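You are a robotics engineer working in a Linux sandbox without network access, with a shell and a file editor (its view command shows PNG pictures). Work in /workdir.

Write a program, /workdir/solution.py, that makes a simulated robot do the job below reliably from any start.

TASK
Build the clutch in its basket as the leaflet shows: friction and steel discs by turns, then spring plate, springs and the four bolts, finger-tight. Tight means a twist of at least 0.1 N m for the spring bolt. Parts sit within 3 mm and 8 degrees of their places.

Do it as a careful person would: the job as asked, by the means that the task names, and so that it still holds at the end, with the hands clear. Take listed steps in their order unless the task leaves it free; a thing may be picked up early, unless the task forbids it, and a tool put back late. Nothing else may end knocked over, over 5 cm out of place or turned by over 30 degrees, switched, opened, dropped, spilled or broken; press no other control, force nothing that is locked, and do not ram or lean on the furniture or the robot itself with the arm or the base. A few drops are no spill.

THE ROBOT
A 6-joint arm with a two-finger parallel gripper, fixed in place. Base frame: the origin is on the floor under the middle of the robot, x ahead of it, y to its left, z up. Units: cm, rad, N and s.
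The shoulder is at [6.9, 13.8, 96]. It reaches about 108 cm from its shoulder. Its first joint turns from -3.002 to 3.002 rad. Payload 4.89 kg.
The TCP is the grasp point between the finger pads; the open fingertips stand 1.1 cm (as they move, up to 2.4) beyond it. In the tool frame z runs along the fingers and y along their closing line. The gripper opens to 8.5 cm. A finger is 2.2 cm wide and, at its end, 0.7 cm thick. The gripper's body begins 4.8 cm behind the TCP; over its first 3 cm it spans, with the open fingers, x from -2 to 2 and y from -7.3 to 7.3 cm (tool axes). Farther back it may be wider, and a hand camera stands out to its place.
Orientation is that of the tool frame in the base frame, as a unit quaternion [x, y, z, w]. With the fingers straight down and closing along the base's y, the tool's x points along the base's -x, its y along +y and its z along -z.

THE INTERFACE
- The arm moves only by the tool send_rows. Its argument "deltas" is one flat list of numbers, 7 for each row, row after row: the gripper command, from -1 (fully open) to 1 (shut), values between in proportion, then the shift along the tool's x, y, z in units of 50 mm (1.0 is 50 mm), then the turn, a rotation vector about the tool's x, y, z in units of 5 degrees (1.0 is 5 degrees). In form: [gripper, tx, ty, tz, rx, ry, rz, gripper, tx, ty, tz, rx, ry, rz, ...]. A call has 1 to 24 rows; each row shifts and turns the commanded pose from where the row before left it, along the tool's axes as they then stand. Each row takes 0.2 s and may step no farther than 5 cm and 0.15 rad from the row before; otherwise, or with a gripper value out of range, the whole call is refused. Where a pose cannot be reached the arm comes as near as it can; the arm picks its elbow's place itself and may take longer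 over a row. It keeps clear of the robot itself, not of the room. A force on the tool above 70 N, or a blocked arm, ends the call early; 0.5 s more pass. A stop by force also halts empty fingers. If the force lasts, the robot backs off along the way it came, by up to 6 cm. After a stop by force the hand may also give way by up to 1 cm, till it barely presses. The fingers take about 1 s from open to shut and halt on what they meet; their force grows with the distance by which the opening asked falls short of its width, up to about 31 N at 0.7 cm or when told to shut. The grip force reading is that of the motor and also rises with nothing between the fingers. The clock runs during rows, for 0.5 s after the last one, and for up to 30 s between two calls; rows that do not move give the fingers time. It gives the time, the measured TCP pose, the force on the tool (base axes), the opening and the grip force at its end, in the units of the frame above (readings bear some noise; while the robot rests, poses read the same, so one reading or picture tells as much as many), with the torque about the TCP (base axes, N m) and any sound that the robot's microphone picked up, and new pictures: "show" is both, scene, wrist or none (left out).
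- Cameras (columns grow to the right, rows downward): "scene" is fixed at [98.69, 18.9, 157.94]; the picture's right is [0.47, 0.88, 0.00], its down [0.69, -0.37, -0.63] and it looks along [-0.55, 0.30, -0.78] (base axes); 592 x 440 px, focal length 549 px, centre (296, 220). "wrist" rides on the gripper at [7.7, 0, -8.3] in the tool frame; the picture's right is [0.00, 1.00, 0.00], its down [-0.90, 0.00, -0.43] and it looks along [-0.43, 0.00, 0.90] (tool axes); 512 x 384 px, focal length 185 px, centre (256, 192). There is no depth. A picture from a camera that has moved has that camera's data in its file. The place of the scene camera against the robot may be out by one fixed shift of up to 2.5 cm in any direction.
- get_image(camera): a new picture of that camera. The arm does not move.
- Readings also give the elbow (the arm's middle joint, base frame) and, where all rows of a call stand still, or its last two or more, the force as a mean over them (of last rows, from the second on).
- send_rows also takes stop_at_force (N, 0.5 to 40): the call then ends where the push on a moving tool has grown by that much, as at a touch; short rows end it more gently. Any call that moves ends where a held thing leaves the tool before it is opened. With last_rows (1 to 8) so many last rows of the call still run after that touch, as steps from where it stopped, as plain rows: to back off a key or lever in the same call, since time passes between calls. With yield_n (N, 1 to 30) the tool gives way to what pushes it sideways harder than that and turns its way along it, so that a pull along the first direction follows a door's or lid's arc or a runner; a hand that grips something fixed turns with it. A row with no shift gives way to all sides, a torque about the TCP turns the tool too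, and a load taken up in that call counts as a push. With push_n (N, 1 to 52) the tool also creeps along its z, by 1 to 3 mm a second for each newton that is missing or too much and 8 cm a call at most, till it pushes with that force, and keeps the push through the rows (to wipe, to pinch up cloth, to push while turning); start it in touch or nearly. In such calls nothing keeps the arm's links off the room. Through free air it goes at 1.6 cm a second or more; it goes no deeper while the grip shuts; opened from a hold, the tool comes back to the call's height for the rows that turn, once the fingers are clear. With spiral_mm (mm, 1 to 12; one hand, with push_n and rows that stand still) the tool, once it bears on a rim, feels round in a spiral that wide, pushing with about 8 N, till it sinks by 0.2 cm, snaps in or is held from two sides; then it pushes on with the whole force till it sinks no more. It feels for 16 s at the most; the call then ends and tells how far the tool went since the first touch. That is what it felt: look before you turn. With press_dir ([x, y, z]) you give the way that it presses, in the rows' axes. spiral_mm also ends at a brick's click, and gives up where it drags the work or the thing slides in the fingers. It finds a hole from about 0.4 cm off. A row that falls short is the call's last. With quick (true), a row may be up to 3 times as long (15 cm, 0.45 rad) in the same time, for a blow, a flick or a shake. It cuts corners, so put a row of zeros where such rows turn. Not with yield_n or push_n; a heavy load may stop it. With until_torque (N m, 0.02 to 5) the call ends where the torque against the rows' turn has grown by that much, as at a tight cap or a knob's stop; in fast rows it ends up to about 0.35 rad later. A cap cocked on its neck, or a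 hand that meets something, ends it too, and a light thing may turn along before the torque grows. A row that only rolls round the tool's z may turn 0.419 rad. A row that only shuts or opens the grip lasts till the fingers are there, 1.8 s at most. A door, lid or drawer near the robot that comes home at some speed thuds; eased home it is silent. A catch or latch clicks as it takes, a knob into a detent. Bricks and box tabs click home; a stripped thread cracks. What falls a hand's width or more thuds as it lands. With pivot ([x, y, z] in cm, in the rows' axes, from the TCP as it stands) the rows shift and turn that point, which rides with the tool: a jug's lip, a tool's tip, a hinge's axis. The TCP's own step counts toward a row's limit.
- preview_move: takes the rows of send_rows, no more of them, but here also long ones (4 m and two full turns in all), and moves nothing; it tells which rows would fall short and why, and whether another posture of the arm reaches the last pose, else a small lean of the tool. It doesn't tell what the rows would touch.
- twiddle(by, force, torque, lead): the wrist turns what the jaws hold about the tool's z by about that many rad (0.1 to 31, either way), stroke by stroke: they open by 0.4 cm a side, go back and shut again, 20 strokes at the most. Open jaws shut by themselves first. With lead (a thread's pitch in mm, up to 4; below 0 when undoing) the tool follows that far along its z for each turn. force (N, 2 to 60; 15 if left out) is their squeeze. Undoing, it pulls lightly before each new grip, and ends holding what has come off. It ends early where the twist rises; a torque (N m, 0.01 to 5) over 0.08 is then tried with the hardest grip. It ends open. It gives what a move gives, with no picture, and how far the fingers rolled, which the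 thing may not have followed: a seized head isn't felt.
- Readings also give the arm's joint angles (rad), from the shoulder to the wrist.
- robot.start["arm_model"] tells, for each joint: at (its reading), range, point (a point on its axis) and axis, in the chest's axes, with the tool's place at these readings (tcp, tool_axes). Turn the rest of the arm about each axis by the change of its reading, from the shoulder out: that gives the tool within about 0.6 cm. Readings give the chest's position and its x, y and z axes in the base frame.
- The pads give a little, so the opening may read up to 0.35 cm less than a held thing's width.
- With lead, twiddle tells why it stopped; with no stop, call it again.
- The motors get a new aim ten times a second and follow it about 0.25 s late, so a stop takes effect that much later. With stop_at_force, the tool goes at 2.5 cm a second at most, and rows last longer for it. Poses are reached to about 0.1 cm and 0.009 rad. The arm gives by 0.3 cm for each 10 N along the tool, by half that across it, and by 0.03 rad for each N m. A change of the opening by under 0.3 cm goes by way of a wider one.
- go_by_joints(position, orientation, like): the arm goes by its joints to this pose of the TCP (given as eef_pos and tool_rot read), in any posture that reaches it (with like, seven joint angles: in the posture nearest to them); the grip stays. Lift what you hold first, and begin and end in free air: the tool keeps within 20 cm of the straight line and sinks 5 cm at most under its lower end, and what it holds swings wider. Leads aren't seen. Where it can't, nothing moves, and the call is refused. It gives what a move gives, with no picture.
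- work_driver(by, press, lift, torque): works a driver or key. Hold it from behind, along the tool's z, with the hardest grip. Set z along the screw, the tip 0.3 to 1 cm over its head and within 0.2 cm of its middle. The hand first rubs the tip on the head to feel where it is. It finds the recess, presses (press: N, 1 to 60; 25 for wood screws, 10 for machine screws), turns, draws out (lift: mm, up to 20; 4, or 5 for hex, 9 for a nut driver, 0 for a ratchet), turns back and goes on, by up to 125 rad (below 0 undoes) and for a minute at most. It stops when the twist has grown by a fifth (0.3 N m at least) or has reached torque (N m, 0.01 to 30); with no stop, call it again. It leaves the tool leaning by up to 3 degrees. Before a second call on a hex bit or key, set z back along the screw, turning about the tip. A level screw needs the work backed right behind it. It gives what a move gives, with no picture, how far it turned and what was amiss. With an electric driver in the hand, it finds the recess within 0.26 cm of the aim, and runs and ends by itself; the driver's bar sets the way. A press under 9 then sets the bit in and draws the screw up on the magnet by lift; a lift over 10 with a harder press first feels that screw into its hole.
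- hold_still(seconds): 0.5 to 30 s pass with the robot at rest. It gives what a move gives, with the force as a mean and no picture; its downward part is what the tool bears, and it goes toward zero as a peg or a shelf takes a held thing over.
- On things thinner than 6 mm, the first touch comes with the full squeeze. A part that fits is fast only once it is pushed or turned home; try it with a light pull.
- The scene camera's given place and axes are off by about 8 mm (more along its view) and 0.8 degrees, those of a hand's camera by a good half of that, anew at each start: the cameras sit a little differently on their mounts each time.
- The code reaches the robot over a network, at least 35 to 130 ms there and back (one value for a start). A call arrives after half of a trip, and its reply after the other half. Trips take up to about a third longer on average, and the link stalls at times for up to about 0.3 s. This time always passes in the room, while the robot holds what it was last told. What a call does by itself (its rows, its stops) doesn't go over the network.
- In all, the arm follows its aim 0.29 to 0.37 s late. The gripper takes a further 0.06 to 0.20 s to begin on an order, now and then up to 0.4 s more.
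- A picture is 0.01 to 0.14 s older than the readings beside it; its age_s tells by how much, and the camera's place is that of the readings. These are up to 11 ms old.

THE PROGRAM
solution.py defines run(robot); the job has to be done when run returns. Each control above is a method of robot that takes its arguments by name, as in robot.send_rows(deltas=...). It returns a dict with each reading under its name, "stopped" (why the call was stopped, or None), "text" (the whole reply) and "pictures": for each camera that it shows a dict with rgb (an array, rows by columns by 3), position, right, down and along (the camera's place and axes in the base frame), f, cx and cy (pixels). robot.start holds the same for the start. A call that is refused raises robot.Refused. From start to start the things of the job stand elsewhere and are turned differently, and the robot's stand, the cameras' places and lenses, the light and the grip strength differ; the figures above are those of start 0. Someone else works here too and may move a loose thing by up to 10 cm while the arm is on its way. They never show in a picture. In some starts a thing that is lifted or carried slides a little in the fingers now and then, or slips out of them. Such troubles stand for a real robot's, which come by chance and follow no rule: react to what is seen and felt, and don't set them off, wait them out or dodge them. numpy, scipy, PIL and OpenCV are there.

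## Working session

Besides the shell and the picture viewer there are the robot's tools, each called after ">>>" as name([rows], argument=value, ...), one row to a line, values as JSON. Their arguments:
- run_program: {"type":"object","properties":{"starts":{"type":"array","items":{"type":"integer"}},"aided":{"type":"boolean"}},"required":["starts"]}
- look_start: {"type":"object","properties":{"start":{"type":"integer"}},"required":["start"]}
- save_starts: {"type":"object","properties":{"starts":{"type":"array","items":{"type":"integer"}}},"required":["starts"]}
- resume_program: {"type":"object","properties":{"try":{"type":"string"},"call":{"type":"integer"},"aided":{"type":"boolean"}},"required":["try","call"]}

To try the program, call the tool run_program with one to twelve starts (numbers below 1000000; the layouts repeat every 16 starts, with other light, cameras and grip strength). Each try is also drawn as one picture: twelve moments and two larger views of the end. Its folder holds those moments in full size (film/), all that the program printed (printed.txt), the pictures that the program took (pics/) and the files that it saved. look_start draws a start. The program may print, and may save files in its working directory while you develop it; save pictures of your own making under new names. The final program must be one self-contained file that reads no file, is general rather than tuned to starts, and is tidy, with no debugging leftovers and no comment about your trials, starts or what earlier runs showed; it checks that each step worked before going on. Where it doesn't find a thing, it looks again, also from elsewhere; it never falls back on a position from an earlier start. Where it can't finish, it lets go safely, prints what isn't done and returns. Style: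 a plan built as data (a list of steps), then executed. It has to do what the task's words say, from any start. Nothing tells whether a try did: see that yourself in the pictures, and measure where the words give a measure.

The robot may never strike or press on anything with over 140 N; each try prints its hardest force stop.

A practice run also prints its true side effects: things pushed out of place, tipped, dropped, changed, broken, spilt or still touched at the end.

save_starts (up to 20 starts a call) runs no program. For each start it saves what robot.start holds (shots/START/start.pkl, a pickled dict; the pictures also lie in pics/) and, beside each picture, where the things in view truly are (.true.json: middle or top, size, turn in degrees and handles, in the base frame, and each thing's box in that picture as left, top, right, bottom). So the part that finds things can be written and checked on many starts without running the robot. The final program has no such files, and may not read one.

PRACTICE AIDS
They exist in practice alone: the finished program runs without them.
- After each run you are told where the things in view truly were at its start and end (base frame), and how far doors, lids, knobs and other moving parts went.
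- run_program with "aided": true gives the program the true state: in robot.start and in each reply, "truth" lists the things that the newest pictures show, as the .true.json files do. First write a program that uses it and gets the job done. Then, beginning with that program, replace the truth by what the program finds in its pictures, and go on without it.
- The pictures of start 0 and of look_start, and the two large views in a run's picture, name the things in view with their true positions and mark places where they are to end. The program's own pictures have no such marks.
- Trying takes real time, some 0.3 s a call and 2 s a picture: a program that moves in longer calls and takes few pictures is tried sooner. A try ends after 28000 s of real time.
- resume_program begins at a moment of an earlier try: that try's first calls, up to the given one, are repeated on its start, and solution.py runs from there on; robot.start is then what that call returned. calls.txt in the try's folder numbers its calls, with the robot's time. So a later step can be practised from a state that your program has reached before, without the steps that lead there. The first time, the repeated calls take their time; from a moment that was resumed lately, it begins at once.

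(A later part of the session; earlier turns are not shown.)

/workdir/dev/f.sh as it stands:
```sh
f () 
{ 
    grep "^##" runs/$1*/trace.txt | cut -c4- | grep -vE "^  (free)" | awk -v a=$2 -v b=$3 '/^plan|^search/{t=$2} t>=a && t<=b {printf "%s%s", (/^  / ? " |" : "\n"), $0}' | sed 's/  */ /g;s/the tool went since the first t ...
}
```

```bash
cd /workdir && cat src/05_dev.py src/10_core.py src/15_hand.py src/20_arm.py
```

```text
import pickle, io as _io, glob as _glob, time as _time  # DEV
_KEPT = []  # DEV
def TRACE(*a):  # DEV
    with open('trace.txt', 'a') as f: print(*a, file=f)  # DEV
def LOG(*a):  # DEV
    TRACE('##', *a)  # DEV
def KEEP(picture, arm):  # DEV
    _KEPT.append(1)  # DEV
    TRACE('picture', len(_KEPT) - 1, arm.reading['time'])  # DEV
    pickle.dump(dict(picture=picture, tool=(arm.pose.p, arm.pose.R), width=arm.width, fix=(arm.fix.p, arm.fix.R), gains=arm.gains, truth=arm.reading.get('truth'), time=arm.reading['time']), open('v%03d.pkl' % (len(_KEPT) - 1), 'wb'))  # DEV
def _flat(o, memo):  # DEV
    if isinstance(o, (list, tuple)): return type(o)(_flat(x, memo) for x in o) if type(o) in (list, tuple) else None  # DEV
    if isinstance(o, dict): return {k: _flat(v, memo) for k, v in o.items()}  # DEV
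    if type(o).__name__ in ('Job', 'Arm', 'Reach', 'Scene', 'Part', 'Pose', 'Grip', 'Move', 'Goal'):  # DEV
        if id(o) not in memo: memo[id(o)] = {'__c': type(o).__name__, **{k: _flat(v, memo) for k, v in vars(o).items() if k not in ('robot', 'reading', 'views')}}  # DEV
        return memo[id(o)]  # DEV
    return o  # DEV
def _unflat(o, memo):  # DEV
    if isinstance(o, (list, tuple)): return type(o)(_unflat(x, memo) for x in o)  # DEV
    if isinstance(o, dict) and '__c' in o:  # DEV
        if id(o) not in memo:  # DEV
            memo[id(o)] = x = object.__new__(globals()[o['__c']]); vars(x).update({k: _unflat(v, memo) for k, v in o.items() if k != '__c'})  # DEV
        return memo[id(o)]  # DEV
    return {k: _unflat(v, memo) for k, v in o.items()} if isinstance(o, dict) else o  # DEV
def SAVE(job):  # DEV
    pickle.dump(_flat(job, {}), open('state_%07.1f.pkl' % job.arm.reading['time'], 'wb'))  # DEV
def LOAD(robot):  # DEV
    if not RESUME: return None  # DEV
    job = _unflat(pickle.loads(RESUME), {}); job.arm.robot, job.arm.reading = robot, robot.start  # DEV
    return job  # DEV
RESUME = None  # DEV
"""Builds a multi-plate clutch in its basket: discs by turns, spring plate, springs and finger-tight bolts.

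The hand camera is calibrated on the discs and then finds every part. Each part is looked at closely, gripped
(by way of a resting place if it lies badly), measured again in the fingers, felt into its seat and checked there.
Units are cm, rad and N. The plan is at the end of the file.
"""
import functools
import itertools
import math

import cv2
import numpy as np
from scipy.spatial.transform import Rotation

PI = math.pi
UP = np.array([0.0, 0.0, 1.0])


class Trouble(Exception):
    """A step did not go as planned."""


# ---------------------------------------------------------------- geometry

def unit(v):
    v = np.asarray(v, float)
    return v / (np.linalg.norm(v, axis=-1, keepdims=True) + 1e-12)


def norm(v):
    return float(np.linalg.norm(v))


def wrap(angle, period=2 * PI):
    return (angle + period / 2) % period - period / 2


def heading(angle):
    """Level unit vector(s) at the given angle(s) from the x axis."""
    angle = np.asarray(angle, float)
    return np.stack([np.cos(angle), np.sin(angle), np.zeros_like(angle)], -1)


def bearing(v):
    return math.atan2(v[1], v[0])


def turn(rotvec):
    return cv2.Rodrigues(np.asarray(rotvec, float))[0]


def rotvec_of(matrix):
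    return Rotation.from_matrix(matrix).as_rotvec()


def swing(a, b):
    """Rotation vector of the shortest turn from direction a to direction b."""
    axis = np.cross(a, b)
    if norm(axis) < 1e-9:
        return np.zeros(3) if a @ b > 0 else PI * unit(np.cross(a, [0.6, 0.8, 0.0]))
    return unit(axis) * math.atan2(norm(axis), a @ b)


class Pose:
    """A rigid transform: position p and axes R (as columns)."""

    def __init__(self, p=(0, 0, 0), R=None):
        self.p = np.array(p, float)
        self.R = np.eye(3) if R is None else np.array(R, float)

    def __call__(self, points):
        return np.asarray(points, float) @ self.R.T + self.p

    def __matmul__(self, other):
        return Pose(self(other.p), self.R @ other.R)

    def inv(self):
        return Pose(-self.p @ self.R, self.R.T)

    def moved(self, shift):
        return Pose(self.p + shift, self.R)

    def raised(self, dz):
        return self.moved(dz * UP)

    def at_height(self, z):
        return self.raised(z - self.p[2])

    def nudged(self, x):
        """Shifted by x[:3] and turned about its own origin by x[3:6], both in outer axes."""
        return Pose(self.p + x[:3], turn(x[3:6]) @ self.R)

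    def spun(self, angle):
        return Pose(self.p, self.R @ turn(angle * UP))

    def pitched(self, angle):
        return Pose(self.p, self.R @ turn([0, angle, 0]))

    @property
    def axis(self):
        return self.R[:, 2]

    @property
    def yaw(self):
        return bearing((turn(swing(self.axis, UP)) @ self.R)[:, 0])

    @property
    def tilt(self):
        return math.acos(np.clip(self.R[2, 2], -1, 1))


def level(p, yaw=0.0):
    return Pose(p, turn(yaw * UP))


def fingers_down(yaw, lean=0.0):
    """Tool axes with the camera towards yaw; a positive lean lifts the camera's side."""
    c, s = math.cos(yaw), math.sin(yaw)
    return np.array([[c, s, 0], [s, -c, 0], [0, 0, -1.0]]) @ turn([0, lean, 0])


def tip_reach(width):
    """How far the fingertips stand beyond the TCP at an opening."""
    return math.sqrt(5.72 ** 2 - (width / 2 - 0.6) ** 2) - 3.29


# ---------------------------------------------------------------- pictures

class View:
    """One picture with the camera's reported pose; `fix` corrects that pose."""

    def __init__(self, picture, fix=None, width=None):
        self.rgb = np.asarray(picture["rgb"], np.float32)
        axes = np.array([picture["right"], picture["down"], picture["along"]], float).T
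        self.given = Pose(picture["position"], Rotation.from_matrix(axes).as_matrix())
        self.f = float(picture["f"])
        self.centre = np.array([picture["cx"] - 0.5, picture["cy"] - 0.5])
        self.fix = fix or Pose()
        self.width = width
        self.free = np.ones(self.rgb.shape[:2], np.uint8)
        self.tool = None

    @property
    def pose(self):
        return self.given @ self.fix

    def project(self, points, pose=None):
        pose = pose or self.pose
        q = (np.asarray(points, float) - pose.p) @ pose.R
        return self.centre + self.f * q[..., :2] / np.maximum(q[..., 2:], 0.5)

    def rays(self, pixels):
        xy = (np.asarray(pixels, float) - self.centre) / self.f
        return unit(np.concatenate([xy, np.ones_like(xy[..., :1])], -1) @ self.pose.R.T)

    def on_plane(self, pixels, z):
        rays, eye = self.rays(pixels), self.pose.p
        return eye + rays * (z - eye[2]) / np.minimum(rays[..., 2:], -1e-3)

    def sample(self, image, pixels, mode=cv2.INTER_LINEAR):
        pixels = np.clip(pixels, -1000, 2000).astype(np.float32)
        flat = pixels.reshape(-1, pixels.shape[-2], 2)
        values = cv2.remap(image, flat[..., 0], flat[..., 1], mode)
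        return values.reshape(pixels.shape[:-1] + image.shape[2:])

    def sees(self, pixels):
        return self.sample(self.free, pixels, cv2.INTER_NEAREST) > 0


class Grid:
    """A square level raster; rows run along y, columns along x."""

    def __init__(self, centre, half, step):
        self.step, self.n = step, 2 * int(half / step) + 1
        self.origin = np.asarray(centre[:2], float) - (self.n // 2) * step

    def points(self, z):
        ticks = np.arange(self.n) * self.step
        x, y = np.meshgrid(self.origin[0] + ticks, self.origin[1] + ticks)
        return np.stack([x, y, np.full_like(x, z)], -1)

    def cell(self, points):
        return (np.asarray(points)[..., :2] - self.origin) / self.step

    def point(self, column, row, z):
        return np.array([*(self.origin + self.step * np.array([column, row])), z])

    def rectify(self, view, z, image=None):
        """The picture laid on the plane at height z, and where it is valid."""
        pixels = view.project(self.points(z))
        return view.sample(view.rgb if image is None else image, pixels), view.sees(pixels)


def chroma(rgb):
    """Red over green and green over blue as logarithms: free of brightness."""
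    logs = np.log(np.maximum(rgb, 0) + 6.0)
    return logs[..., 0] - logs[..., 1], logs[..., 1] - logs[..., 2]


# ---------------------------------------------------------------- the hand's shape

def finger_pieces(width):
    """Convex pieces of both fingers: (half width along tool x, outline in tool y and z)."""
    h, t = width / 2, tip_reach(width)
    shut = 0.8 * (1 - width / 8.5)
    knuckle = np.array([3.06 + 3.17 * math.cos(shut - 0.12), -8.35 + 3.17 * math.sin(shut - 0.12)])

    def link(a, b, radius):
        rim = radius * heading(np.arange(8) * PI / 4)[:, :2]
        return np.vstack([rim + a, rim + b])

    half = [(1.1, [h, t] + np.array([[0, 0], [0.75, 0], [0.75, -3.75], [0, -3.75]])),
            (0.85, [h, t] + np.array([[0.7, -0.58], [1.3, -0.58], [1.45, -1.0], [1.9, -3.75], [0.7, -3.75]])),
            (1.35, [h, t] + np.array([[0.1, -3.75], [1.9, -3.75], [3.1, -4.8], [3.1, -5.6], [0.1, -5.0]])),
            (1.95, link([1.32, -7.75], [h + 0.75, t - 4.45], 0.65)),
            (1.35, link(knuckle, [h + 2.55, t - 5.1], 0.65))]
    return half + [(x, outline * [-1, 1]) for x, outline in half]


def prism(half, outline):
    return np.vstack([np.insert(outline, 0, x, axis=1) for x in (-half, half)])


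def hand_mask(view):
    """Which pixels of the hand camera's picture the hand itself leaves free."""
    covered = np.zeros(view.rgb.shape[:2], np.uint8)
    palm = (3.75, np.array([[-3.75, -6.6], [3.75, -6.6], [3.75, -8.5], [-3.75, -8.5]]))
    for half, outline in finger_pieces(view.width) + [palm]:
        pixels = view.project(view.tool(prism(half, outline)))
        cv2.fillConvexPoly(covered, cv2.convexHull(np.rint(pixels).astype(np.int32)), 1)
    free = 1 - cv2.dilate(covered, np.ones((3, 3), np.uint8))
    free[:1], free[-1:], free[:, :1], free[:, -1:] = 0, 0, 0, 0
    return free


@functools.lru_cache(maxsize=None)
def finger_points(width):
    """Points on the surface of both fingers and of the palm between them, in the tool frame."""
    points = []
    for half, outline in finger_pieces(width) + [(2.0, np.array([[-2.5, -4.8], [2.5, -4.8], [3.5, -8], [-3.5, -8]]))]:
        spacing = 0.38 if half < 1.2 else 1.0
        corners = cv2.convexHull(outline.astype(np.float32))[:, 0]
        border = np.vstack([np.linspace(a, b, math.ceil(norm(b - a) / spacing), endpoint=False)
                            for a, b in zip(corners, np.roll(corners, -1, 0))])
        points += [np.insert(border, 0, x, axis=1) for x in np.linspace(-half, half, 5 if half < 1.2 else 3)]
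    return np.vstack(points)


# ---------------------------------------------------------------- the arm

OPEN = 8.5
ROLL_LIMIT = 2.98


class Reach:
    """Closed-form reach and wrist roll of the arm, from the robot's own model."""

    def __init__(self, start):
        model = start["arm_model"]
        point, side = np.array(model["point"], float), np.array(model["axis"][1], float)
        self.shoulder = point[0] + start["chest position"]
        out = np.cross(side, UP)
        flat = (point - point[0]) @ np.array([out, UP]).T
        self.offset = float((point[5] - point[0]) @ side)
        self.span = norm(flat[3] - flat[1]) + norm(flat[4] - flat[3])
        axis5, axis6 = np.array(model["axis"][5], float), np.array(model["axis"][6], float)
        self.wrist = abs(float((point[6] - point[4]) @ axis5))
        self.hand = float((np.array(model["tcp"]) - point[5]) @ axis6)

    def solve(self, pose):
        """Spare reach in cm, the first joint's angle and the last joint's angle."""
        centre = pose.p - self.hand * pose.axis - self.shoulder
        base = bearing(centre) - math.asin(min(1.0, self.offset / max(norm(centre[:2]), 1e-6)))
        side = heading(base + PI / 2)
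        inward = unit(np.cross(side, pose.axis))
        spare = self.span - norm(centre - self.offset * side + self.wrist * inward)
        x = pose.R[:, 0]
        return spare, base, math.atan2(np.cross(inward, x) @ pose.axis, inward @ x)

    def wrist_points(self, pose):
        """Where the wrist's housings are for a tool pose."""
        side = heading(self.solve(pose)[1] + PI / 2)
        centre, inward = pose.p - self.hand * pose.axis, self.wrist * unit(np.cross(side, pose.axis))
        return centre + np.array([0 * side, inward, inward - self.offset * side])

    def allows(self, pose, spare=0.5):
        left, _, roll = self.solve(pose)
        return left >= spare and abs(roll) <= ROLL_LIMIT


class Arm:
    """Motion, grip and pictures on top of the robot's controls."""

    def __init__(self, robot):
        self.robot = robot
        self.reading = robot.start
        self.reach = Reach(robot.start)
        self.aim = self.pose
        self.opening = OPEN
        self.mount = self.pose.inv() @ View(robot.start["pictures"]["wrist"]).given
        self.fix = Pose()
        self.gains = np.ones(3, np.float32)

    @property
    def pose(self):
        return Pose(self.reading["eef_pos"], Rotation.from_quat(self.reading["tool_rot"]).as_matrix())

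    @property
    def width(self):
        return float(self.reading["gripper_width"])

    @property
    def eye(self):
        """The hand camera in the tool frame."""
        return self.mount @ self.fix

    def body(self, pose, width):
        """Spheres that cover the fingers, the hand, its camera and the wrist, as (centres, radii)."""
        camera = self.eye([0, 0, -1.3])
        balls = np.array([[0, 0, -11, 4.3], [0, 0, -15, 4.4], [0, 0, -20, 5.0], [-4.2, 0, -12, 3.0], [*camera, 2.3],
                          [*(camera + [3.5, 0, -13]) / 2, 1.3]])
        fingers = finger_points(round(width, 1))
        centres = np.vstack([pose(fingers), pose(balls[:, :3]), self.reach.wrist_points(pose)])
        return centres, np.r_[np.zeros(len(fingers)), balls[:, 3], [7.0] * 3]

    def line(self, start, goal, step):
        """Poses along a straight line; the wrist rolls the way round that its joint allows."""
        parts = []
        for pose in (start, goal):
            lean = swing(-UP, pose.axis)
            _, base, roll = self.reach.solve(pose)
            yaw = bearing((turn(-lean) @ pose.R)[:, 0])
            near = PI + base - roll
            parts.append((lean, near + wrap(yaw - near)))
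        (lean0, yaw0), (lean1, yaw1) = parts
        angle = norm(lean1 - lean0) + abs(yaw1 - yaw0)
        count = max(1, math.ceil(norm(goal.p - start.p) / step), math.ceil(angle / 0.14))
        return [Pose(start.p + t * (goal.p - start.p),
                     turn(lean0 + t * (lean1 - lean0)) @ fingers_down(yaw0 + t * (yaw1 - yaw0)))
                for t in np.arange(1, count + 1) / count]

    def send(self, poses, show=None, **options):
        """Runs through the poses; tells why the robot stopped early, if it did."""
        for first in range(0, len(poses), 24):
            deltas, last = [], self.aim
            for pose in poses[first:first + 24]:
                step = last.inv() @ pose
                deltas += [1 - 2 * self.opening / OPEN, *(step.p / 5), *(rotvec_of(step.R) / math.radians(5))]
                last = pose
            if show and first + 24 >= len(poses):
                options["show"] = show
            self.reading = self.robot.send_rows(deltas=[float(v) for v in deltas], **options)
            self.aim = last
            TRACE('send', self.reading['time'], self.aim.p.round(2), self.reading['eef_pos'], self.reading['force'], self.opening, self.width, self.reading['stopped'] or '', self.reading.get('sound', ''))  # DEV
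            if self.reading["stopped"] or norm(self.pose.p - last.p) > 1.2:
                self.aim = self.pose
                return self.reading["stopped"] or "fell short"
        return None

    def move(self, *goals, step=4.5, rest=0, **options):
        """Straight lines through the goals; `rest` still rows let the arm come to a halt."""
        poses, last = [], self.aim
        for goal in goals:
            if poses:
                poses.append(last)
            poses += self.line(last, goal, step)
            last = goal
        return self.send(poses + [last] * rest, **options)

    def go(self, *goals, **options):
        """A move through free air, which has to arrive."""
        stopped = self.move(*goals, **options)
        if stopped:
            raise Trouble("the arm was stopped: " + stopped)
        off = self.aim.inv() @ self.pose
        if norm(off.p) > 0.22 or norm(rotvec_of(off.R)) > 0.02:
            TRACE('resync', off.p.round(2), rotvec_of(off.R).round(3))  # DEV
            self.aim = self.pose

    def press(self, force, poses=None, **options):
        """Pushes along the fingers with a steady force while running through the poses."""
        self.send(poses or [self.aim] * 3, push_n=force, **options)
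        self.aim = self.pose

    def twiddle(self, angle, lead, torque):
        """Turns the held screw stroke by stroke; gives the angle and whether it stopped early."""
        self.reading = self.robot.twiddle(by=angle, force=15, torque=torque, lead=lead)
        self.aim, self.opening = self.pose, self.width
        LOG('  twiddle', self.reading['time'], self.reading['eef_pos'], self.reading.get('fingers rolled'), self.reading.get('strokes'), self.reading['stopped'], self.reading.get('sound'))  # DEV
        return abs(float(self.reading.get("fingers rolled", 0))), bool(self.reading["stopped"])

    def route(self, goal, height):
        """Corners of a way to the goal: up to the height, across and down."""
        start = self.aim
        if norm(goal.p[:2] - start.p[:2]) < 0.5 and norm(rotvec_of(start.R.T @ goal.R)) < 0.1:
            return [goal]
        corners = [self.within_reach(start.at_height(height))] if start.p[2] < height - 0.5 else []
        if goal.p[2] < height - 0.5:
            corners.append(self.within_reach(goal.at_height(height)))
        return corners + [goal]

    def within_reach(self, pose):
        """The pose, drawn towards the shoulder as far as the arm needs."""
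        inward = -heading(bearing(pose.p - self.reach.shoulder))
        return pose.moved(inward * max(0.0, 0.4 - self.reach.solve(pose)[0]) * 1.1)

    def settle(self, goal, point=(0, 0, 0), across=0.06, upward=0.12, tries=7):
        """Corrects until a point that rides with the tool is where the goal pose puts it."""
        for count in range(tries + 1):
            error = goal(point) - self.pose(point)
            slack = 1 + 0.1 * count
            if count == tries or (norm(error[:2]) < across * slack and abs(error[2]) < upward * slack):
                break
            self.send([self.aim.moved(0.7 * error)] * 2)
        TRACE('settled', count, error.round(3))  # DEV
        return error

    def set_grip(self, opening, **options):
        self.opening = float(np.clip(opening, 0.0, OPEN))
        self.send([self.aim], **options)

    def twist(self):
        """The torque about the vertical in N m, as a mean of several readings unless it is plainly small."""
        readings = [self.reading["wrist_torque"][2]]
        while len(readings) < 6 and np.mean(readings) > 0.07:
            self.reading = self.robot.hold_still(seconds=0.5)
            readings.append(self.reading["wrist_torque"][2])
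        return float(np.mean(readings))

    def picture(self, camera="wrist"):
        pictures = self.reading.get("pictures") or {}
        if camera not in pictures:
            pictures = self.robot.get_image(camera=camera)["pictures"]
        if camera != "wrist":
            return View(pictures[camera])
        view = View(pictures[camera], self.fix, self.width)
        view.rgb, view.tool = view.rgb * self.gains, self.pose
        view.free = hand_mask(view)
        KEEP(pictures[camera], self)  # DEV
        self.reading = dict(self.reading, pictures={})
        return view

    def viewpoint(self, target, height, yaw, lean=0.0, aside=0.0):
        """A tool pose at this height with the target in the clear part of the hand camera's picture."""
        for share in np.arange(0, 0.8, 0.1):
            outward = heading(bearing(target - self.reach.shoulder))
            R = turn(share * np.cross(-UP, outward)) @ fingers_down(yaw, lean)
            eye, sight = R @ self.eye.p, R @ unit([-0.12, aside, 1])
            pose = Pose(target - sight * (target[2] - height - eye[2]) / sight[2] - eye, R)
            if self.reach.solve(pose)[0] > 1.0:
                break
        roll = self.reach.solve(pose)[2]
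        return self.within_reach(pose.spun(np.clip(roll, -2.8, 2.8) - roll))
```

```bash
cd /workdir && cat src/50_scene.py src/55_stock.py src/60_survey.py; cat dev/t_hard.py dev/t_plan.py dev/main_tq.py | head -150
```

```text
# ---------------------------------------------------------------- what stands on the bench

class Solid:
    """A ring (inner and outer radius) or a box (half sizes) between two heights in its own frame."""

    def __init__(self, pose, a, b, bottom, top, box=False):
        self.pose, self.a, self.b, self.bottom, self.top, self.box = pose, a, b, bottom, top, box

    def gaps(self, points):
        """How far each point lies outside; below zero inside."""
        x, y, z = np.moveaxis((points - self.pose.p) @ self.pose.R, -1, 0)
        sides = [np.maximum(self.bottom - z, z - self.top)]
        if self.box:
            sides += [np.abs(x) - self.a, np.abs(y) - self.b]
        else:
            radius = np.hypot(x, y)
            sides.append(np.maximum(self.a - radius, radius - self.b) if self.a else radius - self.b)
        sides = np.array(sides)
        return np.linalg.norm(np.maximum(sides, 0), axis=0) + np.minimum(sides.max(0), 0)


class Part:
    def __init__(self, kind, pose):
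        self.kind, self.pose = kind, pose

    def solids(self):
        return [Solid(self.pose, *shape) for shape in SHAPES[self.kind]]

    def points(self):
        """Points on its edges, in its own frame."""
        return np.vstack([radius * heading(repeated(int(8 + 8 * radius), [0])) + z * UP
                          for inner, outer, *heights in SHAPES[self.kind]
                          for radius in np.arange(outer, max(inner, 0.1), -1.1) for z in heights])


class Scene:
    """The bench as last seen. Its frame stands under the basket's axis, with y away from the robot."""

    def __init__(self, basket, shoulder):
        self.frame = basket if basket.R[:, 1] @ (basket.p - shoulder) > 0 else basket.spun(PI)
        self.z = basket.p[2]
        self.boards, self.holders, self.loose, self.fitted = [], [], [], []
        self.misses = []  # tool poses at which a grip has failed

    def aligned(self, pose, period):
        """The pose, turned by whole periods to face as the scene's frame does."""
        return level(pose.p, self.frame.yaw + wrap(pose.yaw - self.frame.yaw, period))

    def slots(self):
        return [board @ Pose([x, y, RAIL_TOP]) for board in self.boards
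                for x in (-SLOT_OFFSET, SLOT_OFFSET) for y in (-SLOT_OFFSET, SLOT_OFFSET)]

    def holes(self):
        return [holder @ Pose([x, -2.6, HOLDER[3]]) for holder in self.holders for x in HOLDER_PLACES]

    def clearings(self):
        """Level spots for a small part, between rails that keep it from rolling away."""
        return [board @ Pose([x, y, BOARD[3]]) for board in self.boards
                for x in (-SLOT_OFFSET, 0, SLOT_OFFSET) for y in (-10, -5, 0, 5)]

    def loose_of(self, kind):
        return [part for part in self.loose if part.kind == kind]

    def fitted_at(self, kind, post):
        return [part for part in self.fitted if part.kind == kind and norm((part.pose.p - post)[:2]) < 1]

    def strays(self):
        """Loose parts that lie in or on the basket."""
        return [part for part in self.loose if norm((part.pose.p - self.frame.p)[:2]) < 7]

    def span(self):
        """How far the work reaches to the left and to the right of the basket."""
        ends = [self.frame.inv()(board.p)[0] + side * BOARD[0] for board in self.boards for side in (-1, 1)]
        return min(ends + [-40.0]), max(ends + [40.0])

    def contains(self, points):
        x, y, _ = self.frame.inv()(points).T
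        left, right = self.span()
        return (x > left - 1) & (x < right + 8) & (y > -32) & (y < 14)

    def basket_solids(self):
        rings = [(0, 6.6, BASE_TOP, FLOOR), (5.35, 5.75, FLOOR, WALL_TOP), (3.27, 3.9, FLOOR, HUB_TOP),
                 (0, 0.9, FLOOR, 4.4)]
        return ([Solid(self.frame, 7.5, 7.5, 0, BASE_TOP, box=True)] + [Solid(self.frame, *ring) for ring in rings]
                + [Solid(self.frame @ Pose(post), 0, 0.5, FLOOR, POST_TOP) for post in POSTS])

    def fixtures(self):
        solids = [Solid(self.frame, 200, 200, -20, 0, box=True)] + self.basket_solids()
        for board in self.boards:
            solids.append(Solid(board, *BOARD, box=True))
            solids += [Solid(board @ Pose([x + dx, 0, 0]), 0.4, 14.05, 0, RAIL_TOP, box=True)
                       for x in (-SLOT_OFFSET, SLOT_OFFSET) for dx in (-RAIL_OFFSET, RAIL_OFFSET)]
        for holder in self.holders:
            solids.append(Solid(holder, *HOLDER, box=True))
            solids += [Solid(holder @ Pose([x, 2.4, 0]), 0, 0.45, 0, 2.8) for x in HOLDER_PLACES]
        return solids + [solid for part in self.fitted for solid in part.solids()]

    def solids(self, skip=None):
        return self.fixtures() + [solid for part in self.loose if part is not skip for solid in part.solids()]

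    def fence(self):
        """Walls that keep the hand over the work, clear of the leaflet behind it and of what stands beside it."""
        left, right = self.span()
        back = self.frame @ Pose([0, 13.0, 0], turn([-PI / 2 - 0.45, 0, 0]))
        return [Solid(back, 30, 32, 0, 8, box=True),
                Solid(self.frame @ Pose([left - 27, 10, 0]), 20, 40, -20, 100, box=True),
                Solid(self.frame @ Pose([right + 40, 10, 0]), 20, 40, -20, 100, box=True)]

    def hider(self, skip, near, radius=12.0):
        """A test of whether the things near a place hide points from a view."""
        solids = [solid for solid in self.solids(skip)[1:] if solid.gaps(near) < radius]

        def hidden(view, points):
            path = points + np.multiply.outer(np.arange(0.4, 7, 0.35), unit(view.pose.p - points))
            close = [solid for solid in solids if solid.gaps(path[::4]).min() < 1.0]
            return np.any([np.zeros(len(points))] + [(solid.gaps(path) < 0.03).any(0) for solid in close], 0)

        return hidden


def crowding(points, radii, solids, wanted=0.6):
    """The least gap between spheres and solids, and a cost for the gaps that are narrower than wanted."""
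    gaps = np.array([(solid.gaps(points) - radii).min() for solid in solids])
    costs = np.maximum(1 - gaps / wanted, 0) ** 2 + 5 * np.maximum(1 - 2 * gaps / wanted, 0) ** 2
    return gaps.min(), float(costs.sum())


# ---------------------------------------------------------------- finding the loose parts

STOCK = {"friction": 4, "steel": 3, "plate": 1, "spring": 4, "bolt": 4}
NAMES = {"friction": "friction disc", "steel": "steel disc", "plate": "spring plate", "spring": "spring",
         "bolt": "bolt"}
DISCS, SMALL = ("friction", "steel"), ("spring", "bolt")
RESTS = {"spring": (0.0, PI / 2, PI), "bolt": (0.0, 1.05, 1.92, PI)}


def blots_of(scene, views, part, in_hand=False):
    """The pictures' patches of a small part's colour, without those of the other known parts."""
    blots = [Blots(view, part.kind, None if in_hand else scene.hider(part, part.pose.p)) for view in views]
    for other in scene.loose + scene.fitted:
        if other is not part and other.kind == part.kind:
            for b in blots:
                b.strike(other.pose, part.pose)
    return blots


def supported(scene, kind, pose):
    """A small part's pose, set onto what it seems to stand on."""
    solids = scene.fixtures() + [solid for part in scene.loose if part.kind not in SMALL for solid in part.solids()]
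    solids, rises, found = [solid for solid in solids if solid.gaps(pose.p) < 3], np.arange(-0.4, 0.41, 0.02), []
    for rim in map(pose, rims(kind)):
        feet = rim[rim[:, 2] < rim[:, 2].min() + 0.03]
        points = 0.75 * feet + 0.25 * feet.mean(0) + rises[:, None, None] * UP
        sunk = np.any([np.zeros(len(rises))] + [(solid.gaps(points) < 0).any(1) for solid in solids], 0)
        if sunk[0] and not sunk[-1]:
            found.append(rises[sunk][-1] + 0.01)
    return pose.raised(max(found, default=0.0))


def afloat(scene, kind, pose):
    """Whether nothing is near enough to bear a small part in this pose."""
    points = pose(np.vstack(rims(kind)))
    return min(solid.gaps(points).min() for solid in scene.solids()) > 0.6


def at_rest(scene, kind, pose):
    """The pose, set exactly to the way such a part rests where it nearly is so."""
    if kind in SMALL:
        tilt = min(RESTS[kind], key=lambda rest: abs(rest - pose.tilt))
        if abs(tilt - pose.tilt) > 0.33:
            return pose
        tilt = 0.0 if kind == "spring" and tilt == PI else tilt
        return supported(scene, kind, level(pose.p, bearing(pose.axis)).pitched(tilt))
    for floor in (RAIL_TOP, BOARD[3], 0.0):
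        z = scene.z + floor + THICKNESS[kind]
        if pose.tilt < 0.05 and abs(pose.p[2] - z) < (0.2 if kind in DISCS else 0.1):
            return level(pose.p, pose.yaw).at_height(z)
    return pose


def refit(scene, views, part):
    """A loose part's pose from close pictures, and whether the last of them shows it there."""
    kind, fixed = part.kind, [1e-5] * 6
    if kind in SMALL:
        blots = blots_of(scene, views, part)
        pose, share = fit_blots(blots, part.pose)
        if share < 0.65 or part.pose.tilt > 0.3:
            pose, share = max((pose, share + 0.02), fit_afresh(blots, pose.p), key=lambda fit: fit[1])
        LOG('  free', round(math.degrees(pose.tilt), 1), (at_rest(scene, kind, pose).p - pose.p).round(2)[2], round(share, 2))  # DEV
        pose = at_rest(scene, kind, pose)
        pose = fit_blots(blots, pose, (1, 1, *fixed[:4]), (0.3,), np.eye(3))[0]
        last = fit_blots(blots[-1:], pose, fixed, (0.3,))[1] + 0.2
    else:
        hidden = scene.hider(part, part.pose.p)
        pose, share = fit_flat(views, kind, part.pose, (0.5, 0.5, 0.2, 0.05, 0.05), hidden=hidden)
        last = fit_outline(views[-1:], OUTLINES[kind], pose, fixed, (1.5,), hidden)[1] + 0.1
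        pose = at_rest(scene, kind, pose)
    LOG('  refit', kind, (pose.p - part.pose.p).round(2), 'tilt', round(math.degrees(part.pose.tilt)), round(math.degrees(pose.tilt), 1), 'share', round(share, 2), round(last, 2))  # DEV
    return pose, min(share, last) > 0.42


def fit_flat(views, kind, pose, spread, known=False, hidden=None):
    if kind == "plate":
        return fit_plate(views, pose, spread, known, hidden)
    return fit_disc(views, kind, pose, spread, known, hidden)


def flat_leads(scene, views, kind, heights):
    """Places where the pictures suggest a disc or the plate, best first."""
    grid, leads = Grid(scene.frame([0, -8, 0]), 50, 0.33), []
    points = grid.points(0)
    allowed = scene.contains(points.reshape(-1, 3)).reshape(grid.n, grid.n)
    off_axis = np.linalg.norm((points - scene.frame.p)[..., :2], axis=2)
    for height in heights:
        z = scene.z + height
        if kind == "plate":
            score = plate_scores(views, grid, z)
        else:
            score = np.sort([ring_scores(view, grid, z)[kind] for view in views], 0)[-3:].mean(0)
        leads += peaks(score * allowed * (off_axis > 8 * (height < WALL_TOP)), grid, z, 0.25, 3, STOCK[kind] + 2)
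    return [point for _, point in sorted(leads, key=lambda lead: -lead[0])]


def find_flat(scene, views, kind, wanted):
    """Adds up to so many discs or plates of one kind to the scene."""
    found = []
    for heights in ([2.0 if kind == "plate" else 1.65], [0.5, 2.8, 4.2, 5.9, 7.2, 8.5]):
        for point in flat_leads(scene, views, kind, heights)[:10] if len(found) < wanted else []:
            if len(found) == wanted or any(norm(point - part.pose.p) < 2.5 for part in found):
                continue
            near = sorted(views, key=lambda view: norm(view.pose.p - point))[:5]
            pose, share = fit_flat(near, kind, level(point), (0.6, 0.6, 0.5, 0.2, 0.2), hidden=scene.hider(None, point))
            TRACE('flat', kind, point.round(1), pose.p.round(2), round(math.degrees(pose.tilt)), round(share, 2))  # DEV
            taken = [part.pose.p for part in found + scene.fitted if part.kind == kind]
            if share > (0.3 if kind == "plate" else 0.5) and all(norm(pose.p - p) > 0.6 for p in taken):
                found.append(Part(kind, at_rest(scene, kind, pose)))
    scene.loose += found


def find_furniture(scene, views):
    """Finds the boards and the holder, keeping what was known if the pictures show fewer."""
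    grid = Grid(scene.frame([0, -8, 0]), 50, 0.4)
    for known, box, count, period in ((scene.boards, BOARD, 2, PI / 2), (scene.holders, HOLDER, 1, PI)):
        found = find_boxes(views, grid, scene.z, box, count)
        if len(found) >= len(known):
            known[:] = [scene.aligned(pose, period) for pose in found]


def take_stock(scene, views):
    """Finds all that stands on the bench anew."""
    find_furniture(scene, views)
    scene.loose = []
    for kind in ("plate", *DISCS, *SMALL):
        fitted = [part.pose for part in scene.fitted if part.kind == kind]
        wanted = STOCK[kind] - len(fitted)
        if wanted and kind in SMALL:
            heights = scene.z + np.arange(0.7, 10.0 if scene.fitted else 4.3, 0.3)
            found = find_small(views, kind, heights, scene.contains, fitted, scene.hider(None, scene.frame.p, 60))
            found = sorted((fit for fit in found if not afloat(scene, kind, fit[0])), key=lambda fit: -fit[1])
            TRACE('small', kind, [(p.p.round(1), round(math.degrees(p.tilt)), round(q, 2)) for p, q in found])  # DEV
            scene.loose += [Part(kind, at_rest(scene, kind, pose)) for pose, _ in found[:wanted]]
        elif wanted:
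            find_flat(scene, views, kind, wanted)


# ---------------------------------------------------------------- finding the work

def layout(discs, shoulder):
    """A frame between the two stocks of discs, with x towards the steel ones and y away from the robot."""
    friction, steel = (np.mean([pose.p for k, pose in discs if k == kind], 0) for kind in ("friction", "steel"))
    frame = level((friction + steel) / 2, bearing(steel - friction))
    return frame if frame.R[:, 1] @ (frame.p - shoulder) > 0 else frame.spun(PI)


def glance(arm, frame, x, y, height, yaw=0.0, lean=0.0):
    """A hand picture of a point of the frame's plane; at yaw 0 the camera is on the robot's side."""
    goal = arm.viewpoint(frame([x, y, 0]), frame.p[2] + height, frame.yaw - PI / 2 + yaw, lean)
    arm.go(*arm.route(goal, frame.p[2] + 12.5), rest=2, show="wrist")
    return arm.picture()


def find_stock(arm):
    """A first hand picture of the discs, with the discs in it."""
    shoulder, view = arm.reach.shoulder, arm.picture("scene")
    z = shoulder[2] - 20
    discs = first_sight(view, Grid(view.on_plane(view.centre, z), 70, 0.3), z)
    frames = [layout(discs, shoulder)] if len({kind for kind, _ in discs}) == 2 else []
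    frames += [level(shoulder + 60 * heading(angle) - 20 * UP, angle - PI / 2) for angle in (0.0, 0.5, 1.0, -0.5, -1.0)]
    for frame in frames:
        view = glance(arm, frame, 0, 0, 25, 0, 0.1)
        discs = first_sight(view, Grid(frame.p, 55, 0.3), frame.p[2])
        if len(discs) >= 4 and len({kind for kind, _ in discs}) == 2:
            return view, discs
    raise Trouble("the discs are not to be seen")


# Where the hand camera looks first: x, y, height, yaw and lean in the frame between the discs.
SURVEY = [(-12, 0, 13.5, -1.3, 0.5), (0, 7, 12.5, -1.5, 0.0), (-6, -11, 13.5, -0.3, 0.0), (8, -12, 13.5, 0.4, 0.0),
          (0, 7, 12.5, 1.4, 0.0), (14, 0, 12.5, 0.7, -0.3), (27, 6, 14.5, 0.0, 0.0)]


def survey(arm):
    """Calibrates the hand camera and finds the basket. Gives the scene and the pictures."""
    first, discs = find_stock(arm)
    frame = layout(discs, arm.reach.shoulder)
    views = [first] + [glance(arm, frame, *place) for place in SURVEY]
    arm.fix, height, discs = calibrate(views, discs)
    bench = height - RAIL_TOP
    for yaw in (0.0, -1.0, 1.0):
        near = sorted(views, key=lambda view: norm(view.pose.p - frame([0, 9, 20])))[:4]
        basket, share = fit_basket(views, spot_basket(near, frame([0, 5, 0]), 16, bench)[1])
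        LOG('basket', basket.p.round(2), round(math.degrees(basket.yaw), 2), round(share, 2), 'bench', round(bench, 2), 'fix', arm.fix.p.round(2))  # DEV
        if share > 0.45:
            break
        views.append(glance(arm, frame, 0, 7, 14, yaw))
    else:
        raise Trouble("the basket is not to be seen")
    arm.gains = grey_gains(near, basket)
    for view in views:
        view.rgb = view.rgb * arm.gains
    return Scene(basket, arm.reach.shoulder), views
exec(open('dev/t_plan.py').read().split("if __name__")[0])
def fix(sc):
    sc.misses=[]; return sc
if __name__=='__main__':
  for r,t in (('027_start52',500),('027_start53',600),('027_start60',1800)):
    j=state(r,t); sc=fix(j.scene); print(r,[(p.kind) for p in sc.fitted][8:])
    if r.endswith('60'): sc.loose=[Part('bolt',level(sc.frame([0.1,3.4,5.8+0.87]),math.radians(y)).pitched(tl)) for y,tl in ((-44,1.05),)]
    for p in sc.loose:
        if p.kind=='spring' or r.endswith('60'):
            t0=time.time(); m=Planner(j.arm,sc,p).move(basket_goals(sc,p.kind)+rest_goals(j.arm,sc,p))
            print('  ',p.kind,sc.frame.inv()(p.pose.p).round(1),round(math.degrees(p.pose.tilt)),round(math.degrees(wrap(bearing(p.pose.axis)-sc.frame.yaw))),show(m),round(time.time()-t0,1))
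exec(open('dev/lib.py').read())
arm=state('011',24.5).arm
def show(m):
    if not m: return 'NONE'
    t=m.tool; g=m.goal.pose@m.grip.pose
    lean=lambda t:round(math.degrees(math.acos(-t.axis[2]))*(1 if t.R[2,0]>0 else -1))
    return f"{m.goal.use} cost {m.cost:.1f} w {m.grip.width} gc {m.grip.cost:.1f} lean {lean(t)}/{lean(g)} goal tilt {math.degrees(m.goal.pose.tilt):.0f} blockers {[b.kind for b in m.blockers]}"
if __name__=='__main__':
  for s in [int(a) for a in sys.argv[1:]] or sorted(RUNS):
    sc=_unflat(pickle.load(open(f'dev/scene_{s}.pkl','rb')),{}); print('--',s, s%16)
    for p in list(sc.loose):
        t0=time.time()
        if p.kind in SMALL: sc.loose=[q for q in sc.loose if q.kind in SMALL]
        keep=list(sc.loose)
        if p.kind=='plate': sc.loose.remove(min((q for q in sc.loose if q.kind=='friction' and not lying_on(sc,q)),key=lambda q:norm(q.pose.p-sc.frame.p)))
        m=Planner(arm,sc,p).move(basket_goals(sc,p.kind)+rest_goals(arm,sc,p))
        sc.loose=keep
        if not m or m.cost>3 or m.blockers: print('  ',p.kind,sc.frame.inv()(p.pose.p).round(1),round(math.degrees(p.pose.tilt)),show(m),round(time.time()-t0,1))


# ---------------------------------------------------------------- the steps

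BOLT_PITCH_MM, THREAD_START, THREAD_ANGLE = 1.1, 0.72, 40.0
LEAST_TWIST, FIRM_TWIST = 0.115, 0.2  # N m


def find_work(job):
    job.scene, views = survey(job.arm)
    take_stock(job.scene, views)
    LOG('stock', {k: sum(p.kind == k for p in job.scene.loose) for k in STOCK})  # DEV


def next_seat(scene, kind):
    """The next part of this kind as it is to sit in the basket."""
    pose = basket_goals(scene, kind)[0].pose
    stack = scene.z + FLOOR + sum(THICKNESS.get(part.kind, 0) for part in scene.fitted)
    return Part(kind, pose.at_height(scene.z + POST_TOP if kind == "bolt" else stack + lowest(kind, pose)))


def looks_fitted(job, seat):
    """Whether the hand camera sees the plate's outline or another part's colour at its seat."""
    scene, kind = job.scene, seat.kind
    view = job.look_at(seat.pose.p, bearing(job.arm.aim.R[:, 0]), heights=[13.0])
    if kind == "plate":
        pose, share = fit_plate([view], seat.pose, (0.1, 0.1, 0.2, 0.02, 0.02), True, scene.hider(None, seat.pose.p))
        LOG('  looks', round(share, 2), (pose.p - seat.pose.p).round(2))  # DEV
        return share > 0.35 and norm(pose.p - seat.pose.p) < 0.6
    radius, height = {"spring": (0.7, 1.15), "bolt": (0.75, 0.2)}.get(kind, (4.65, 0.0))
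    points = seat.pose(radius * heading(repeated(36, [0])) + height * UP)
    pixels = view.project(points)
    if kind in SMALL:
        share = np.mean(view.sample(tint(view, kind), pixels) > 0)
    else:
        pixels = pixels[view.sees(pixels) & ~scene.hider(None, seat.pose.p)(view, points)]
        brown = np.mean(chroma(view.sample(view.rgb, pixels))[0] > 0.25)
        share = brown if kind == "friction" else 1 - brown
    LOG('  looks', round(share, 2), len(pixels))  # DEV
    return share > 0.6


def press_stack(job, top):
    """Feels for the top of the stack on both sides of the hub and works a hanging disc home."""
    arm, scene, width = job.arm, job.scene, 8.25
    arm.opening = width
    starts = [Pose(scene.frame([0, 0, WALL_TOP + 1.0 + tip_reach(width)]), fingers_down(scene.frame.yaw + k * PI / 2))
              for k in range(4)]
    start = max(filter(arm.reach.allows, starts), key=lambda pose: pose.R[:, 0] @ arm.aim.R[:, 0])
    job.travel(start, rest=2)
    arm.settle(start, across=0.08, upward=0.3, tries=4)
    target = max(top, scene.z + 4.75) + tip_reach(width)
    for wiggle in (0.05, 0.1, 0.15, 0):
        arm.move(arm.aim.at_height(target - 0.2), step=0.3, stop_at_force=4)
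        LOG('  stack', round(arm.pose.p[2] - target, 2))  # DEV
        seated = arm.pose.p[2] < target + 0.22
        if seated or not wiggle:
            break
        arm.press(5, [arm.aim.spun(wiggle * k) for k in (0.5, 1, 0.5, 0, -0.5, -1, -0.5, 0)])
    arm.go(arm.aim.at_height(scene.z + SAFE_HEIGHT + tip_reach(0)), step=2.5)
    return seated


def lay_disc(job, seat):
    """Lowers a disc past the posts until its tabs or teeth are engaged, and lets it sink onto the stack."""
    job.poise(job.fetch(seat.kind), 2.7)
    job.lower(job.scene.z + HUB_TOP, 3.0)
    job.release()


def slide_on(job, seat):
    """Brings the plate or a spring down over the posts."""
    goal = job.fetch(seat.kind)
    job.poise(goal.at_height(job.scene.z + POST_TOP + 0.35 + lowest(seat.kind, goal)), 1.5)
    if not job.feel_in(seat.pose.p[2], 8):
        raise Trouble(f"the {NAMES[seat.kind]} does not slide onto its place")
    job.release()


def screw_in(job, seat):
    """Sets a bolt into its post and turns it tight."""
    goal, z = job.fetch(seat.kind), seat.pose.p[2]
    job.poise(goal.at_height(z + 0.35 + lowest(seat.kind, goal)), 1.5)
    if not job.feel_in(z + THREAD_START, 6, 0.06):
        raise Trouble("the bolt does not enter its post")
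    SAVE(job)  # DEV
    held, job.held = job.held, None
    tighten(job, seat, held)


def head_height(job, seat):
    """Feels with shut fingers how far a bolt's head stands above its seat."""
    arm, width = job.arm, 0.4
    target = seat.pose.p[2] + SHAPES["bolt"][-1][-1] + tip_reach(width)
    arm.go(arm.aim.at_height(target + 1.5), step=1.0)
    arm.set_grip(width)
    arm.move(arm.aim.at_height(target - 0.3), step=0.25, stop_at_force=3)
    height = arm.pose.p[2] - target
    arm.go(arm.aim.raised(2.5), step=1.0)
    return height


def snug(arm):
    """Turns the bolt on with the hardest grip until it is firm or its head pries the fingers open; gives the twist."""
    flats_back = math.ceil(max(0.0, arm.reach.solve(arm.aim)[2] - 0.3) / (PI / 3))
    arm.go(arm.aim.spun(-flats_back * PI / 3))
    arm.set_grip(0.0)
    twists = [0.0] * 3
    for _ in range(36):
        arm.send([arm.aim.spun(0.07)])
        twists.append(arm.twist())
        if twists[-1] > FIRM_TWIST or twists[-3] > max(LEAST_TWIST, *twists[-2:]):
            break
    LOG('  snug', arm.reading['grasp_force'], arm.width, np.round(twists[3:], 2).tolist())  # DEV
    arm.set_grip(GRIPS["bolt"][0].opening)
    return max(twists)


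def tighten(job, seat, held):
    """Runs the bolt between the fingers down its thread, tightens it and checks that its head is on the post."""
    arm, job.stale = job.arm, True
```

```bash
cd /workdir && . dev/f.sh; grep -n "twiddle\|trouble\|snug\|tight" runs/027_start58*/trace.txt | cut -c1-260; ls runs | tail -8; grep -n "nothing" -B12 -A40 runs/027_start58*/trace.txt | cut -c1-200 | head -120
```

```text
586:##   twiddle 697.5 [45.06, 74.87, 86.5] 6.458 3 the grip shut on nothing None
629:##   snug 33.9 0.01 [0.02, -0.01, -0.01, 0.02, 0.03, 0.01, -0.02, -0.05, -0.06, 0.01, -0.05, -0.03, -0.02, -0.03, -0.03, -0.04, 0.01, -0.04, 0.0, 0.04, 0.0, 0.01, 0.0, -0.03, -0.02, 0.02, 0.02, 0.0, -0.01, 0.01, 0.02, -0.01, 0.0, 0.01, 0.04, 0.03]
632:## trouble: the arm was stopped: fell short
644:##   twiddle 813.3 [44.87, 74.85, 84.79] 19.024 7 None None
649:##   twiddle 876.8 [44.88, 74.85, 84.99] 15.708 6 None None
653:##   twiddle 901.8 [44.86, 74.84, 85.0] 1.449 3 the twist at the wrist rose to the torque asked for None
660:##   snug 43.9 1.26 [0.34]
666:##   tight 0.338 0.07
702:##   twiddle 1016.5 [41.17, 74.87, 85.39] 19.024 7 None None
704:##   twiddle 1076.3 [41.15, 74.79, 85.19] 15.708 6 None None
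706:##   twiddle 1109.7 [41.18, 74.83, 85.14] 3.159 4 the twist at the wrist rose to the torque asked for None
711:##   snug 43.8 1.28 [0.33]
717:##   tight 0.328 0.08
754:##   twiddle 1215.8 [41.21, 71.19, 85.33] 19.024 7 None None
757:##   twiddle 1277.0 [41.22, 71.15, 85.01] 15.708 6 None None
759:##   twiddle 1302.1 [41.22, 71.13, 84.99] 2.269 3 the twist at the wrist rose to the torque asked for None
771:##   snug 44.0 1.32 [0.1, 0.1, 0.14, 0.14, 0.17, 0.19, 0.17, 0.14]
777:##   tight 0.185 -0.09
809:##   twiddle 1470.3 [44.85, 71.09, 85.45] 19.024 7 None None
812:##   twiddle 1531.2 [44.86, 71.14, 85.18] 15.708 6 None None
815:##   twiddle 1556.6 [44.86, 71.16, 85.06] 2.269 3 the twist at the wrist rose to the torque asked for None
820:##   snug 43.8 1.26 [0.34]
826:##   tight 0.34 0.07
026_start48
026_start54
027_start52
027_start53
027_start55
027_start56
027_start58
027_start60
574-send 658.8 [40.52 52.77 78.64] [40.53, 52.75, 78.82] [0.2, 1.3, 0.2] 0.0 1.38  
575-##   took [-0.03 -0.12  0.09] 1.38
576-send 660.0 [40.52 52.77 80.64] [40.4, 52.78, 80.82] [0.3, -0.1, -0.1] 0.0 1.38  
577-send 662.7 [44.79 74.64 88.17] [44.64, 74.62, 88.47] [1.1, -0.9, -0.3] 0.0 1.38  
578-resync [ 0.02  0.15 -0.31] [ 0.001  0.002 -0.002]
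579-picture 75 662.7
580-##   in hand [ 0.12  0.   -0.  ] [0. 0. 0.] 0.4 1.38
581-send 664.3 [44.79 74.76 86.67] [44.86, 74.81, 86.7] [0.1, 0.6, 0.1] 0.0 1.38  
582-send 665.3 [44.74 74.73 86.64] [44.84, 74.8, 86.61] [-0.6, 0.4, 0.0] 0.0 1.38  
583-settled 1 [-0.058 -0.031  0.055]
584-send 666.7 [44.74 74.73 85.67] [44.88, 74.73, 85.88] [-1.1, -2.2, -1.7] 0.0 1.38 stopped in row 4: the force on the tool changed by as much as was asked; the commanded pose now lies on the row's l
585-##   lowered 0.04 [-1.1, -2.2, -1.7]
586:##   twiddle 697.5 [45.06, 74.87, 86.5] 6.458 3 the grip shut on nothing None
587-send 698.6 [45.06 74.87 85.99] [45.06, 74.88, 86.49] [0.3, -1.1, 10.1] 0.01 0.01  
588-send 699.6 [45.06 74.86 85.48] [45.01, 74.82, 86.47] [-1.5, -2.4, 17.0] 0.01 0.01  
589-send 700.7 [45.1  74.9  84.99] [44.96, 74.88, 86.46] [-4.4, -2.8, 26.1] 0.01 0.01  
590-settled 3 [ 0.1   -0.01  -0.693]
591-send 701.5 [44.96 74.88 86.46] [45.0, 74.9, 86.46] [-5.5, -3.4, 26.4] 0.01 0.01  
592-send 702.4 [44.96 74.88 86.46] [44.99, 74.9, 86.46] [-4.1, -3.5, 26.6] 0.0 0.01  
593-send 703.2 [44.96 74.88 86.46] [45.0, 74.9, 86.46] [-4.6, -2.8, 25.3] 0.0 0.01  
594-send 704.1 [44.96 74.88 86.46] [45.01, 74.93, 86.46] [-4.6, -2.7, 26.6] 0.0 0.01  
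595-send 704.9 [44.96 74.88 86.46] [45.04, 74.96, 86.46] [-5.0, -1.4, 25.1] 0.0 0.01  
596-send 705.8 [44.96 74.88 86.46] [45.04, 74.93, 86.45] [-4.4, -1.6, 26.1] 0.0 0.01  
597-send 706.6 [44.96 74.88 86.46] [45.01, 74.96, 86.44] [-5.0, -1.6, 26.4] 0.0 0.01  
598-send 707.5 [44.96 74.88 86.46] [44.97, 75.0, 86.44] [-5.7, -0.9, 25.5] 0.0 0.01  
599-send 708.6 [44.96 74.88 86.46] [44.86, 75.03, 86.43] [-6.7, 0.7, 24.4] 0.0 0.01  
600-send 709.5 [44.96 74.88 86.46] [44.75, 75.04, 86.37] [-8.1, 0.6, 23.5] 0.0 0.01  
601-send 710.3 [44.96 74.88 86.46] [44.76, 75.05, 86.37] [-9.9, 1.5, 24.7] 0.0 0.01  
602-send 711.2 [44.96 74.88 86.46] [44.79, 75.05, 86.37] [-8.6, 0.8, 24.4] 0.0 0.01  
603-send 712.0 [44.96 74.88 86.46] [44.8, 75.06, 86.37] [-8.8, 1.6, 24.9] 0.0 0.01  
604-send 712.9 [44.96 74.88 86.46] [44.82, 75.08, 86.38] [-8.0, 0.5, 25.5] 0.0 0.01  
605-send 713.8 [44.96 74.88 86.46] [44.84, 75.09, 86.37] [-7.8, -0.6, 24.4] 0.0 0.01  
606-send 714.7 [44.96 74.88 86.46] [44.87, 75.09, 86.37] [-7.6, 0.8, 23.9] 0.0 0.01  
607-send 715.5 [44.96 74.88 86.46] [44.89, 75.09, 86.36] [-7.7, 0.4, 23.5] 0.0 0.01  
608-send 716.4 [44.96 74.88 86.46] [44.92, 75.1, 86.36] [-7.6, 0.9, 24.6] 0.0 0.01  
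609-send 717.2 [44.96 74.88 86.46] [44.94, 75.08, 86.36] [-7.9, 0.8, 25.1] 0.0 0.01  
610-send 718.0 [44.96 74.88 86.46] [44.94, 75.06, 86.36] [-8.9, -0.4, 25.1] 0.0 0.01  
611-send 718.9 [44.96 74.88 86.46] [44.94, 75.06, 86.36] [-6.5, -0.9, 24.5] 0.0 0.01  
612-send 719.7 [44.96 74.88 86.46] [44.96, 75.04, 86.36] [-5.9, -0.2, 24.0] 0.0 0.01  
613-send 720.6 [44.96 74.88 86.46] [44.99, 75.04, 86.36] [-5.3, -0.1, 24.6] 0.0 0.01  
614-send 721.4 [44.96 74.88 86.46] [45.02, 75.03, 86.35] [-5.4, -1.2, 23.9] 0.0 0.01  
615-send 722.3 [44.96 74.88 86.46] [45.04, 75.02, 86.34] [-3.9, -0.4, 24.1] 0.0 0.01  
616-send 723.1 [44.96 74.88 86.46] [45.04, 75.0, 86.34] [-3.3, -1.2, 24.6] 0.0 0.01  
617-send 724.0 [44.96 74.88 86.46] [45.06, 74.99, 86.34] [-2.8, -0.4, 24.5] 0.0 0.01  
618-send 724.8 [44.96 74.88 86.46] [45.07, 75.01, 86.35] [-2.8, -0.2, 23.6] 0.0 0.01  
619-send 725.7 [44.96 74.88 86.46] [45.08, 75.0, 86.35] [-4.0, -0.5, 23.7] 0.0 0.01  
620-send 726.5 [44.96 74.88 86.46] [45.09, 75.0, 86.35] [-3.2, -2.0, 24.6] 0.0 0.01  
621-send 727.4 [44.96 74.88 86.46] [45.1, 74.97, 86.35] [-3.0, -1.0, 23.4] 0.0 0.01  
622-send 728.2 [44.96 74.88 86.46] [45.11, 74.97, 86.35] [-3.1, -0.1, 22.5] 0.0 0.01  
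623-send 729.0 [44.96 74.88 86.46] [45.12, 74.96, 86.34] [-2.4, -2.1, 24.8] 0.0 0.01  
624-send 729.9 [44.96 74.88 86.46] [45.13, 74.97, 86.32] [-1.0, -2.3, 24.4] 0.0 0.01  
625-send 730.7 [44.96 74.88 86.46] [45.15, 74.94, 86.32] [-1.6, -4.7, 25.1] 0.0 0.01  
626-send 731.6 [44.96 74.88 86.46] [45.16, 74.92, 86.32] [-1.7, -1.5, 24.5] 0.0 0.01  
```

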